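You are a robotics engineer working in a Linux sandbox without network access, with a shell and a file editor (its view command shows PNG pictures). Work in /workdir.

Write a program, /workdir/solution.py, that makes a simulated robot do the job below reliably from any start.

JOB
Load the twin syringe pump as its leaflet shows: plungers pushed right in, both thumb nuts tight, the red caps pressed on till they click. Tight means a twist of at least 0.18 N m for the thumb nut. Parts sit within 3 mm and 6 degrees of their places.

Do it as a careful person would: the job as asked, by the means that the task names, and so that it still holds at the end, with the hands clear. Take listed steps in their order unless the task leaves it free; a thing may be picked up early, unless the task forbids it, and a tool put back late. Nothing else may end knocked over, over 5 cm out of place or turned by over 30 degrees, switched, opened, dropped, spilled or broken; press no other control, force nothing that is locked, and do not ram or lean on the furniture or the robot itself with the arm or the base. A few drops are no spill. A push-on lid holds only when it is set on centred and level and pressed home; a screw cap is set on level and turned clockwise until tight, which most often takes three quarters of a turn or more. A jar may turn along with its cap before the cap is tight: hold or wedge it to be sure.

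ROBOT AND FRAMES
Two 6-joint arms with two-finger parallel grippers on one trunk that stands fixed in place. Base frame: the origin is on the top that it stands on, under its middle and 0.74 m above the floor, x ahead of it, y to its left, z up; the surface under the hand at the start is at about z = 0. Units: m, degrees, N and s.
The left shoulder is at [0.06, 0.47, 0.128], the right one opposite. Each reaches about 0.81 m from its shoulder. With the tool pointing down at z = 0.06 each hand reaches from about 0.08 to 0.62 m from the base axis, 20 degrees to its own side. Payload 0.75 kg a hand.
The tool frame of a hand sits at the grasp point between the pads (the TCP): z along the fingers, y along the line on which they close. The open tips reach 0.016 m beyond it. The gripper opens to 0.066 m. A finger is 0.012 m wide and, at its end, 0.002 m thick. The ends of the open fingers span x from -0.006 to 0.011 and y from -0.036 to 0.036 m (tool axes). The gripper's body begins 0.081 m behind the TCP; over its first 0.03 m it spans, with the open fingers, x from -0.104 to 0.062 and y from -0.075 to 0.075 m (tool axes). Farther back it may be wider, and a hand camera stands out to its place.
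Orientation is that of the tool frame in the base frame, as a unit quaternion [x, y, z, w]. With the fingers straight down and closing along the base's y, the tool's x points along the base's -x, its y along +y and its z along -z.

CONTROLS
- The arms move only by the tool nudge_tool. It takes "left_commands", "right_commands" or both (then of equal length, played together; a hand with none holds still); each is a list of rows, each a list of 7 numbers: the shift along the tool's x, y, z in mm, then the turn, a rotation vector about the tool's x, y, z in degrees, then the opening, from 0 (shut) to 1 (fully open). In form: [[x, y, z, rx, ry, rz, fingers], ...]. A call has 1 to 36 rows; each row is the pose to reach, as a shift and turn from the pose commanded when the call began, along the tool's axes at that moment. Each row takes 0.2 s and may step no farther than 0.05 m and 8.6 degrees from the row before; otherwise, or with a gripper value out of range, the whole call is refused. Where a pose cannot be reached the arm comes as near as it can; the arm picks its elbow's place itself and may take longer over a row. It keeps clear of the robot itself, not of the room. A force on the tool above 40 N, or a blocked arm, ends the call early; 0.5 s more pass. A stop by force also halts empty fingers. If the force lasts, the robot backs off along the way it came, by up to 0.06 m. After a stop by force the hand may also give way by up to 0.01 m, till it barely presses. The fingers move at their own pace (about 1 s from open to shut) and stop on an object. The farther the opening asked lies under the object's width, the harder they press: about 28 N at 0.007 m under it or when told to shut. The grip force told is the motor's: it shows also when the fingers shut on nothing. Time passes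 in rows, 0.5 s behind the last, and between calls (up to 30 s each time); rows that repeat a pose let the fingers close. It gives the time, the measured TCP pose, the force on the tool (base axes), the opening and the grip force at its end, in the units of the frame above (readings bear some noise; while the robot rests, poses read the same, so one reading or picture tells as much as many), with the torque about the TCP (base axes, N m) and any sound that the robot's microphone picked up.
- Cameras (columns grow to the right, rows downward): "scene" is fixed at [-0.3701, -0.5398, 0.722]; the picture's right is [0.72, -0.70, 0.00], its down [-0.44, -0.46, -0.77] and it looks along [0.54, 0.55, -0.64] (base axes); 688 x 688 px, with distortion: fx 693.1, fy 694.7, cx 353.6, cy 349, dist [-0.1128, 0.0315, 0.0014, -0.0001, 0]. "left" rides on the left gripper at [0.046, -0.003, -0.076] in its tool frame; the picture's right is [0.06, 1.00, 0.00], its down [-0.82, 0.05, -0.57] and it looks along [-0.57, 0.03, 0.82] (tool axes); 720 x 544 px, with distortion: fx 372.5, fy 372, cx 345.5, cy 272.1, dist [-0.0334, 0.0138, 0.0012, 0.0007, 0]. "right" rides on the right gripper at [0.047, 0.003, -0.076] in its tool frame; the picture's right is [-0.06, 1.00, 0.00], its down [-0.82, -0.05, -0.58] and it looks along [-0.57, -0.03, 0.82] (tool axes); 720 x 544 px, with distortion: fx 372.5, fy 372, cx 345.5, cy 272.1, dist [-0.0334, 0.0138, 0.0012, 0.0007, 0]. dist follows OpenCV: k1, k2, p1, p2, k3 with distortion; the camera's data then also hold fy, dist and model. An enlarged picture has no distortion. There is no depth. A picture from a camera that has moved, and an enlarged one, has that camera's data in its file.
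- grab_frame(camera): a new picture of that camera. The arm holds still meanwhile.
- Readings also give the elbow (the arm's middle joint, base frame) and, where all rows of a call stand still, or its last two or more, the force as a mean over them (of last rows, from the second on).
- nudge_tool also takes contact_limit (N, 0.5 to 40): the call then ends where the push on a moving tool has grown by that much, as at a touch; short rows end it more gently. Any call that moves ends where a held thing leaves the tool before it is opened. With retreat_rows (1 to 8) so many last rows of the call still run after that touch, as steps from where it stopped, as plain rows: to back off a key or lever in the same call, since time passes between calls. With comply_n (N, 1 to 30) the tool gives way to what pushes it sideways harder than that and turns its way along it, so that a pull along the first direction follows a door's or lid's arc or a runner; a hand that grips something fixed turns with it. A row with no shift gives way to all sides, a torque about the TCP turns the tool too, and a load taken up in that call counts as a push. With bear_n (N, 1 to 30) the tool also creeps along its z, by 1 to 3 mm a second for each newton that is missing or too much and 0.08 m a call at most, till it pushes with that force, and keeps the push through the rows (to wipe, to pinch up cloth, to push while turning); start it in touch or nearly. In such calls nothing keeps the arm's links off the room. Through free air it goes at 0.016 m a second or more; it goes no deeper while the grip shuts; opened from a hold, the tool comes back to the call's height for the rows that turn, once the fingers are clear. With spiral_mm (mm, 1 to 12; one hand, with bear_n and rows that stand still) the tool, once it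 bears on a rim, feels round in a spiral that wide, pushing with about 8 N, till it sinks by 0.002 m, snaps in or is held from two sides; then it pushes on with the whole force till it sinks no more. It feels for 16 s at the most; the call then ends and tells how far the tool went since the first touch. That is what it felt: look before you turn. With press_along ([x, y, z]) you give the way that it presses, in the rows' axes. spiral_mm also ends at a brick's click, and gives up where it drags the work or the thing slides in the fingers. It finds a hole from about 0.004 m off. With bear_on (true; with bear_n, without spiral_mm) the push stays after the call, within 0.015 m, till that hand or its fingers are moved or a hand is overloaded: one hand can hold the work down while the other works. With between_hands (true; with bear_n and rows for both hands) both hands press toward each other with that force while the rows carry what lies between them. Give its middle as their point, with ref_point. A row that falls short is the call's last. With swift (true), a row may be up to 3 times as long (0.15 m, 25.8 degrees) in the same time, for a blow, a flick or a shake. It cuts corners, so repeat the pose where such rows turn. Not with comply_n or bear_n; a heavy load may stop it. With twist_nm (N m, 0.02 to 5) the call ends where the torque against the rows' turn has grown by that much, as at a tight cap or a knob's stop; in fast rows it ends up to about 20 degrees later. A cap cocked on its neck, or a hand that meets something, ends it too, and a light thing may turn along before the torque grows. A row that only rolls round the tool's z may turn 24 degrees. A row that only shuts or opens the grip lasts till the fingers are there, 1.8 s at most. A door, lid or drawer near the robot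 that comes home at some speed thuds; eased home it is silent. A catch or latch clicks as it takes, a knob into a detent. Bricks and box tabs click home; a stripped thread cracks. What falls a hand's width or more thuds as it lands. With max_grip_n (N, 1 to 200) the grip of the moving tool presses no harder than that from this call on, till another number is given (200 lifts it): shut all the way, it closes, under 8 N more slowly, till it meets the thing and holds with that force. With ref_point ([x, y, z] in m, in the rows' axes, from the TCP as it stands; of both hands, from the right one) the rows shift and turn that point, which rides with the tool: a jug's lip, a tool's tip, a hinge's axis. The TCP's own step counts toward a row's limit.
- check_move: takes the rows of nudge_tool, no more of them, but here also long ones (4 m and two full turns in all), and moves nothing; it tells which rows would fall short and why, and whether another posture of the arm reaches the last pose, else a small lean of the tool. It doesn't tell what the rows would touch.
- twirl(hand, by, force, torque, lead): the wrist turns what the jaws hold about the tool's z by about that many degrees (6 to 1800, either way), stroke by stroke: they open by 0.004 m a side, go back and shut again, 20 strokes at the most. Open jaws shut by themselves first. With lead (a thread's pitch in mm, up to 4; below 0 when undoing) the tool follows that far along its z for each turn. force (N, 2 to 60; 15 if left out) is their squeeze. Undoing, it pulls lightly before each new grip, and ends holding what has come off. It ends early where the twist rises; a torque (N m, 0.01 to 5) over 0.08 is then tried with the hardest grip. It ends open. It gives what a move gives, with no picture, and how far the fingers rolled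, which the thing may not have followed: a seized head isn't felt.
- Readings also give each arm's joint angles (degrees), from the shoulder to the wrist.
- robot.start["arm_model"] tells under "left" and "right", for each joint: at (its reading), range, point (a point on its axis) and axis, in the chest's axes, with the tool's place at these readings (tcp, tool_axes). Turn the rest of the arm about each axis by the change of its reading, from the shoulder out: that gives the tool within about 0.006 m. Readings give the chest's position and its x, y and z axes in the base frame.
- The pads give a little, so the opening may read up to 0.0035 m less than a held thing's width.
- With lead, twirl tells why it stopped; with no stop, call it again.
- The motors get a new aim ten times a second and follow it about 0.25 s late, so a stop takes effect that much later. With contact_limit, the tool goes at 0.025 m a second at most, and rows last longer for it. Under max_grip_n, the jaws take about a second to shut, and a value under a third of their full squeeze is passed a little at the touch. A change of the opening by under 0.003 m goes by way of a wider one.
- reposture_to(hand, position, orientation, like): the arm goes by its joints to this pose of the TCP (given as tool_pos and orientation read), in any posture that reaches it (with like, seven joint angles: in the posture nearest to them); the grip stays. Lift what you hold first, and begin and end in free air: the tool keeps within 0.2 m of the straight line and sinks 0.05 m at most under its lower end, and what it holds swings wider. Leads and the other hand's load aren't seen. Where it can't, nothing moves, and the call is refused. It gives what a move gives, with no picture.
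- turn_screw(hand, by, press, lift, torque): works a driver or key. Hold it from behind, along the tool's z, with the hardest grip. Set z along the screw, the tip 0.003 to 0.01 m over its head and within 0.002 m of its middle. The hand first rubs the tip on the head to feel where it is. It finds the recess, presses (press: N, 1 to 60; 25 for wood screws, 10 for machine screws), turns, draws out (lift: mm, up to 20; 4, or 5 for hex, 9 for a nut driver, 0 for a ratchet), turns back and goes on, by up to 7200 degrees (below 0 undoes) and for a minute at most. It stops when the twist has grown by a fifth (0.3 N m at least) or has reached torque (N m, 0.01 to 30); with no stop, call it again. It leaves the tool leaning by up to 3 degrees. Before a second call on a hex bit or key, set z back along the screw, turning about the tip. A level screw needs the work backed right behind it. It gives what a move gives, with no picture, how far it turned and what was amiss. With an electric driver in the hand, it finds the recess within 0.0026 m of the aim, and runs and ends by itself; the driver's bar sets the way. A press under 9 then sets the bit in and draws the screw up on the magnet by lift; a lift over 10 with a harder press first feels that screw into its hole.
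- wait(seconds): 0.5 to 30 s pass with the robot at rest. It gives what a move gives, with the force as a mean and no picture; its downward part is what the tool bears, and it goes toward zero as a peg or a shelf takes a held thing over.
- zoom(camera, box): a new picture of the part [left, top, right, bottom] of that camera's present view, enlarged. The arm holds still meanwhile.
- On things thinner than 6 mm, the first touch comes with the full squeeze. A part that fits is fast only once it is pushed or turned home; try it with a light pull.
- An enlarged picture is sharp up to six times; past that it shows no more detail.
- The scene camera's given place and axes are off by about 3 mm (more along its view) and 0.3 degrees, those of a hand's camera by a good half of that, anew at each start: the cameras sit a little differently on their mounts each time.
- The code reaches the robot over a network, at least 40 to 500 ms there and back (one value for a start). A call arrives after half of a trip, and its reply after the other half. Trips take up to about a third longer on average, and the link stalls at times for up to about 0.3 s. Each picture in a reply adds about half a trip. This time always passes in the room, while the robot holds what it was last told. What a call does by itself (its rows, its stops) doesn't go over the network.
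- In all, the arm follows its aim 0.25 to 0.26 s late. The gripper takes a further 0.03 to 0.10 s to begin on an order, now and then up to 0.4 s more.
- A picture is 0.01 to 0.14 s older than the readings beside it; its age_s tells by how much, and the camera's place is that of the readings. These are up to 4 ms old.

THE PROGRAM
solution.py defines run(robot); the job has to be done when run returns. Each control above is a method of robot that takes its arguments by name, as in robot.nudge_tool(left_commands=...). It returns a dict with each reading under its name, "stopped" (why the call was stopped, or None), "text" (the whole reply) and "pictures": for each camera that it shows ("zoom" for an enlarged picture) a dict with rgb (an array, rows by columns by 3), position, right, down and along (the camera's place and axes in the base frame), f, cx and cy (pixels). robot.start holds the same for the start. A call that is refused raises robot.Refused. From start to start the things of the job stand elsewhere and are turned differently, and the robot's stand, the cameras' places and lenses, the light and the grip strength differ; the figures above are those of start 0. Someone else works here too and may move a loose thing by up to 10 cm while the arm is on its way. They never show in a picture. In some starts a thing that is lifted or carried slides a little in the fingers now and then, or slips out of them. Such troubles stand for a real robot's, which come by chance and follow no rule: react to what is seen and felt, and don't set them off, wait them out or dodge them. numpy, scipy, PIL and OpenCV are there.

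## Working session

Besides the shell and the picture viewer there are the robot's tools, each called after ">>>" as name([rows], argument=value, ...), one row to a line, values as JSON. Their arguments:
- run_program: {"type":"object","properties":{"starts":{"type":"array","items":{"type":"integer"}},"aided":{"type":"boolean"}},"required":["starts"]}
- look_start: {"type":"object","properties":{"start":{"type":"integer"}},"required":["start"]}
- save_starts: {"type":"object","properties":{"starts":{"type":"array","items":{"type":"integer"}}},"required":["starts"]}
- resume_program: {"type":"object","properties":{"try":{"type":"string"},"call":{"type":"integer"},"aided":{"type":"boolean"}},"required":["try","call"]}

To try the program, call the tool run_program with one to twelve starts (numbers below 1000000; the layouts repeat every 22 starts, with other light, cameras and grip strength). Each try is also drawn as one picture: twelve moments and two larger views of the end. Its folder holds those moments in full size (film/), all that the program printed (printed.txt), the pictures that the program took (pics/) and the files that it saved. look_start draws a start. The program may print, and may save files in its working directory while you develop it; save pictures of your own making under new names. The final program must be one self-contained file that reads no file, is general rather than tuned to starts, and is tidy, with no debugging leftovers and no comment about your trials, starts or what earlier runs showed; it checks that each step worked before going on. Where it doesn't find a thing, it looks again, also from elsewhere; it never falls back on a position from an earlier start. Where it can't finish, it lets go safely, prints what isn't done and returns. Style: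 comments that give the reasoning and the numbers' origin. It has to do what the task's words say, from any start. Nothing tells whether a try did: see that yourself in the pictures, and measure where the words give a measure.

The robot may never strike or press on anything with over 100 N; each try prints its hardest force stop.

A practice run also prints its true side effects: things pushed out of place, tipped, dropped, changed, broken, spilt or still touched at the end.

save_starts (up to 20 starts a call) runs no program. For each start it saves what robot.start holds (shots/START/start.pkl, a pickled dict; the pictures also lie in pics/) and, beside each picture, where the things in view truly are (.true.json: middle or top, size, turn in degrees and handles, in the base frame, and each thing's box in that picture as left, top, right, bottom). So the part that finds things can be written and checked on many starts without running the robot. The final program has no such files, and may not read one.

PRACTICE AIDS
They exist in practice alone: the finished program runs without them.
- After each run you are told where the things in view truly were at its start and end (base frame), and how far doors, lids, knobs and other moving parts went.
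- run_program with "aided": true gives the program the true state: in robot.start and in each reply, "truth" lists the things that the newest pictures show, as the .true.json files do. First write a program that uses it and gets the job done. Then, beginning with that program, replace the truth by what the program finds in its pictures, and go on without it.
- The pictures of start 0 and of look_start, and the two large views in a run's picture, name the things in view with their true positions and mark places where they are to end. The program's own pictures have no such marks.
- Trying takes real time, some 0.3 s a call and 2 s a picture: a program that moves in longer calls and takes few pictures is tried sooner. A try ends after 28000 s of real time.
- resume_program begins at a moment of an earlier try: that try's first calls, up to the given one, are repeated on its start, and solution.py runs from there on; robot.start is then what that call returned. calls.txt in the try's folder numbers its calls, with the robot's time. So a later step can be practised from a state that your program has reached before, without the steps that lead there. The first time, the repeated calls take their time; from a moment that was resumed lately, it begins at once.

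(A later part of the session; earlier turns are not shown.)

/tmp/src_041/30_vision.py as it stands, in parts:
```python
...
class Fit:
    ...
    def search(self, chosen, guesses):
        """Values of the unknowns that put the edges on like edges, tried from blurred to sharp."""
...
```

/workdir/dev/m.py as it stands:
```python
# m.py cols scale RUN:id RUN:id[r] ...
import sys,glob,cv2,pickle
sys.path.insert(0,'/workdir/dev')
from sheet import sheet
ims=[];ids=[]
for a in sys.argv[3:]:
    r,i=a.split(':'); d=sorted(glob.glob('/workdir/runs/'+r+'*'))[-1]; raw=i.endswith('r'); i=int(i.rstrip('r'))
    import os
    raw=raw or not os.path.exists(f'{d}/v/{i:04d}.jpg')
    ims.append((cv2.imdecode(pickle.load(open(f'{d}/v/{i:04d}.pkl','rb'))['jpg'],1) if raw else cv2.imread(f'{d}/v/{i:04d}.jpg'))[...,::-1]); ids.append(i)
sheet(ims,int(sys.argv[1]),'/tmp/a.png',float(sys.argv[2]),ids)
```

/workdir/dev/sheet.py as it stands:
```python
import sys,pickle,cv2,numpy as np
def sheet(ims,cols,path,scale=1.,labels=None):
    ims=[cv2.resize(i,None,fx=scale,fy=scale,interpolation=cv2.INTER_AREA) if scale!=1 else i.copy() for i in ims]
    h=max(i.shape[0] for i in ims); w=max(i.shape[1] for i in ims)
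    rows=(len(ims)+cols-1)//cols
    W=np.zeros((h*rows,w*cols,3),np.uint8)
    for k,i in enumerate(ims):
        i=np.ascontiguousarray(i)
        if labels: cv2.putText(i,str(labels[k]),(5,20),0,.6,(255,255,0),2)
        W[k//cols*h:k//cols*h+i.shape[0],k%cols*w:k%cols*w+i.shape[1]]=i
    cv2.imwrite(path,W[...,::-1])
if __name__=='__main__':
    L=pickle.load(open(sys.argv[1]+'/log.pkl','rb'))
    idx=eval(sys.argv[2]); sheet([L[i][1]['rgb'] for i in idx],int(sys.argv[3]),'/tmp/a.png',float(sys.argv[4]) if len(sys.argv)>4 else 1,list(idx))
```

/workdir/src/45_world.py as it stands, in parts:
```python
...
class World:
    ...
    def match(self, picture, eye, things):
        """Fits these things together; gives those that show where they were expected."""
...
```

```bash
cd /workdir && cat > dev/l.py <<'E'
import sys,re,glob
run,a,b=sys.argv[1],int(sys.argv[2]),int(sys.argv[3]); skip=sys.argv[4] if len(sys.argv)>4 else 'guess|flips|hub|ground'
for l in open(glob.glob('/workdir/runs/%s*/log.txt'%run)[0]):
    m=re.match(r'\[(\d+)\]',l)
    if m and a<=int(m[1])<=b and not re.search(skip,l): print(l.rstrip()[:150])
E
python dev/l.py 041_start44 522 566 'guess|flips|hub'; echo; python dev/l.py 041_start54 470 500; grep -A22 "^--- 538 " runs/041_start44/replies.txt | grep right_opening;  grep -A26 "^--- 496 " runs/041_start54/replies.txt | grep -i "right_force\|stopped" | cut -c1-400; python dev/m.py 4 .5 041_start44:533 041_start44:535 041_start54:489 041_start54:497 041_start26:535 041_start26:537 2>&1 | tail -1; ls runs/041_start44/v | grep jpg | sed -n '/052/p;/053/p' | tr '\n' ' ';  ls runs/041_start54/v | grep jpg | sed -n '/04[6-9]/p' | tr '\n' ' '
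```

```text
[522] look right pump 0.79/217 plung 0.91/40 cam [-0.1  0.2  0.1 -0.1  0.   0. ] 0.2s
[522]   == released plunger -0.13927630889880305 0.1798299356248424 []
[522] CHECKPOINT seat 6 yoke
[522] plan yoke cost 37.9 right grip 319 gape 6 [297.3  12.   52.    1.    0.    0. ]
[525]    ground yoke [-3.   3.1] -0.0 doubt 0 up [  2.6 -57.2  -3. ]
[525] look right board 0.84/37 yoke 0.54/186 cam [ 0.1 -2.6 13.  -1.1  0.4 -0.1] 1.3s
[533]    ground yoke [-2.8  3.4] -0.2 doubt 0 up [  2.3 -57.2  -2.7]
[533] look right board 0.79/38 yoke 0.54/209 cam [ 0.5 -0.2 -1.3 -0.1 -0.  -0. ] 1.3s
[536]    ground yoke [-2.5  3.7] -0.4 doubt 0 up [  2.1 -57.2  -2.4]
[536] look right board 0.70/27 yoke 0.69/131 cam [ 0.1 -0.2 -3.9  0.1 -0.3  0. ] 1.0s
[538] TROUBLE the fingers have not closed on the yoke
[538] CHECKPOINT seat 6 yoke
[543] look scene pump 0.81/145 board 0.78/302 cam [-0.3  0.2  0.1  0.   0.  -0. ] 0.2s
[546] look right pump 0.00/0 board 0.90/175 | board 0.90/173 cam [ 0.1 -0.7 -0.8  0.1 -0.2 -0.1] 0.3s
[546]    ground yoke [-0.8  0.9] -1.4 doubt 0 up [ 0.5  0.5 57.3]
[549] look right pump 0.00/0 board 0.84/174 | board 0.84/174 cam [-0.4  1.5 -1.4  0.1 -0.1 -0.3] 0.3s
[549]    ground yoke [-0.2  0.6] 1.6 doubt 0 up [-0.1 -0.  57.3]
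[549] look right yoke 0.70/117 cam [-0.2 -0.4  0.6 -0.   0.1  0.1] 0.7s
[549] plan yoke cost 5.7 right grip 3 gape 17 [ 110.9 -118.    24.1    0.    -0.     1. ]
[552]    ground yoke [-0.  0.] 1.3 doubt 0 up [-0.  -0.  57.3]
[552] look right board 0.60/74 yoke 0.95/181 cam [-1.3 -0.6 -0.9  0.2 -0.3 -0.1] 0.8s
[554]    ground yoke [0.1 0.2] 0.6 doubt 0 up [-0.2  0.1 57.3]
[554] look right board 0.55/55 yoke 0.95/197 cam [-0.1  0.2 -0.   0.1 -0.1 -0.1] 0.9s
[559]    ground yoke [0.2 0.3] 0.4 doubt 0 up [-0.3  0.2 57.3]
[559] look right board 0.55/45 yoke 0.95/210 cam [ 0.1  0.1  0.1  0.  -0.1  0. ] 1.0s
[566] look right pump 0.00/0 board 0.86/43 yoke 0.91/163 | board 0.86/43 yoke 0.91/163 cam [-0.6  0.2 -0.8  0.1  0.1 -0.2] 0.5s
[566] held [-4.4 -7.9 31.5] 0.0436 32.8

[472] look right pump 0.94/145 barre 0.75/41 plung 0.87/75 cam [-0.1  0.   0.1 -0.  -0.  -0. ] 0.2s
[472] align [-0.1  0.  -0. ] [0.1 0.9 0.2]
[473]    push left 55.5 borne -1.1 [-1.9 -0.  -0.6] [ 0.1 -0.1 -0. ] F [ -3.2 -12.4  -1.6]
[474]    push left 53.3 borne -0.7 [-1.8 -0.  -0.2] [ 0.1 -0.1 -0. ] F [ -3.3 -12.8  -1.7]
[475]    push left 49.0 borne -0.8 [-1.4 -0.  -0.9] [0.1 0.1 0.1] F [ -4.  -14.4  -1.5]
[476]    push left 44.2 borne -0.2 [-0.6 -0.  -0.1] [-0.1  0.1  0.2] F [ -3.2 -13.   -2. ]
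[477]    push left 38.8 borne -0.6 [-0.4 -0.  -1. ] [-0.2  0.1  0.3] F [ -3.1 -13.   -2.4]
[478]    push left 33.8 borne -0.6 [-0.5 -0.  -1. ] [-0.2  0.1  0.4] F [ -3.5 -13.3  -1.3]
[479]    push left 27.8 borne -0.6 [-0.2 -0.  -1. ] [-0.3  0.1  0.4] F [ -4.3 -13.7  -3.1]
[480]    push left 22.8 borne 0.3 [-0.2 -0.  -1. ] [-0.4  0.4  0.2] F [ -4.6 -13.8  -1.4]
[481]    push left 17.4 borne 0.1 [-0.4 -0.  -1.3] [-0.3  0.5  0.2] F [ -3.  -14.6  -1.9]
[482]    push left 13.2 borne 0.1 [-0.1 -0.  -1.4] [-0.3  0.5  0.3] F [ -4.  -14.9  -1.5]
[483]    push left 9.2 borne 0.3 [-0.1 -0.  -1.4] [-0.3  0.5  0.3] F [ -4.2 -15.8  -3.1]
[484]    push left 5.0 borne 0.3 [ 0.3 -0.  -1.4] [-0.3  0.3  0.3] F [ -4.7 -15.4  -0.8]
[485]    push left 0.0 borne -0.1 [-0.2 -0.  -1.4] [-0.3  0.1  0.1] F [ -3.6 -15.7  -2.3]
[486] look right pump 0.89/249 barre 0.63/45 plung 0.87/40 cam [-0.  -0.3  0.2  0.1  0.1 -0. ] 0.3s
[486]   == pushed short 29.6 aside 1.1
[487]    push left 30.1 borne -0.1 [-0.3 -0.  -0.7] [-0.2  0.2  0.3] F [ -4.1 -13.6  -0.7]
[488]    push left 27.3 borne -0.5 [-0.1 -0.  -1. ] [-0.   0.1  0.3] F [ -4.3 -16.7  -2.2]
[489]    push left 23.9 borne -0.3 [-0.  -0.  -1.1] [-0.   0.1  0.1] F [ -3.8 -17.6  -1.9]
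[490]    push left 18.6 borne -0.4 [-0.3 -0.  -1.1] [-0.1 -0.   0. ] F [ -4.4 -16.8  -1.6]
[491]    push left 13.8 borne -0.1 [-0.3 -0.  -1. ] [-0.2  0.1  0.1] F [ -3.7 -18.4  -2.8]
[492]    push left 8.4 borne -0.3 [-0.4 -0.  -1. ] [-0.2  0.1  0.1] F [ -4.  -18.6  -2.4]
[493]    push left 4.4 borne 0.3 [-0.2 -0.  -1.2] [-0.2  0.2  0.1] F [ -4.7 -20.3  -2.9]
[494]    push left 3.1 borne 2.5 [ 0.9 -0.  -5.1] [-0.3  1.2  0.2] F [ -6.2 -28.1  -1.1]
[495]    push left 2.1 borne 4.9 [ 0.9 -0.  -6.5] [-0.2  1.6  0.1] F [ -4.6 -19.4   3.5]
[496] STOPPED nudge_tool stopped in row 4 (right hand): the force on the tool passed its limit at 40 N (the readings are from after the stop); the com
[497] look right pump 0.84/169 barre 0.68/30 plung 0.78/45 cam [ 0.3 -0.4 -0.   0.1 -0.   0.1] 0.3s
[497]   == pushed short -0.3 aside 2.9
[500] look right pump 0.84/216 plung 0.88/53 cam [-0.1 -0.1 -0.1 -0.   0.2 -0. ] 0.2s
[500]   == released plunger 0.32806908997537465 1.6927190185620131 []
[500] CHECKPOINT seat 6 yoke
[500] plan yoke cost 1.1 right grip 6 gape 17 False
right_opening: 0.0
right_force: [-1.2, -3.2, -0.1]
stopped in row 4 (right hand): the force on the tool passed its limit at 40 N (the readings are from after the stop); the commanded pose is now the measured one
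FileNotFoundError: [Errno 2] No such file or directory: '/workdir/runs/041_start44/v/0535.pkl'
0053.jpg 0522.jpg 0525.jpg 0533.jpg 0536.jpg 0046.jpg 0048.jpg 0461.jpg 0465.jpg 0472.jpg 0486.jpg 0497.jpg 
```

```bash
cd /workdir && python dev/l.py 041_start44 0 28 'hub|ground|guess (?!yoke)' | grep -i yoke | head -30; python dev/m.py 4 .55 041_start44:525 041_start44:536 041_start44:549 041_start54:486 041_start54:497 041_start26:535 041_start26:537 041_start26:566; ls runs/041_start44/v | grep jpg | head -12 | tr '\n' ' '
```

```text
[10]    guess yoke colour 0.72 support 0.15/47 [ 238.  -257.2   61.7] -99 up [-57.3   0.    0. ]
[10]    guess yoke colour 0.65 support 0.33/50 [ 237.8 -257.    61.7] -97 up [57.3  0.   0. ]
[10]    guess yoke colour 0.64 support 0.06/45 [ 233.7 -259.4   61.7] -158 up [-57.3   0.    0. ]
[10]    guess yoke colour 0.63 support 0.38/48 [ 321.8 -224.5   17.3] -174 up [  0.    0.  -57.3]
[10]    guess yoke colour 0.63 support 0.58/40 [ 303.9 -232.6   31.6] -179 up [  0.  -57.3   0. ]
[10]    guess yoke colour 0.62 support 0.48/50 [ 313.  -228.9   31.6] -4 up [ 0.  57.3  0. ]
[24] look right yoke 0.66/186 cam [ 0.6 -0.5  0.4  0.1  0.2 -0. ] 1.2s
0010.jpg 0011.jpg 0014.jpg 0017.jpg 0020.jpg 0021.jpg 0024.jpg 0027.jpg 0028.jpg 0033.jpg 0037.jpg 0044.jpg 
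```

View /tmp/a.png

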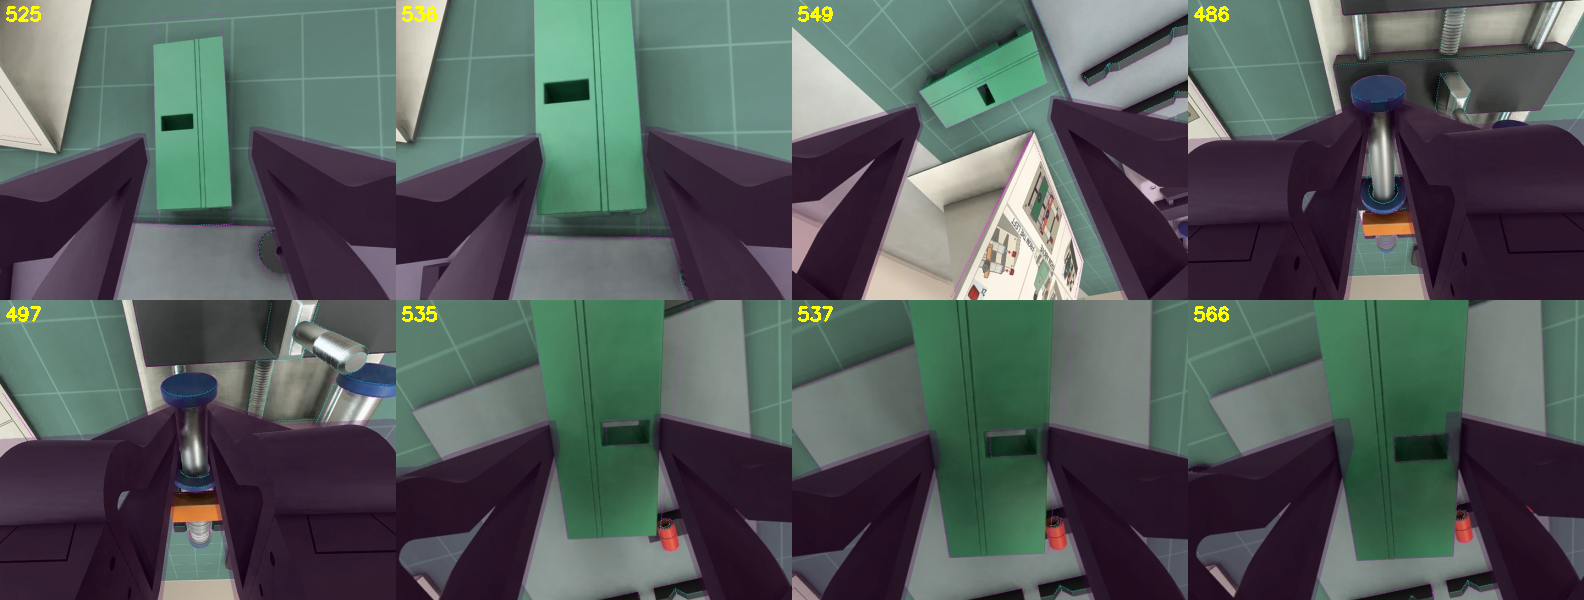

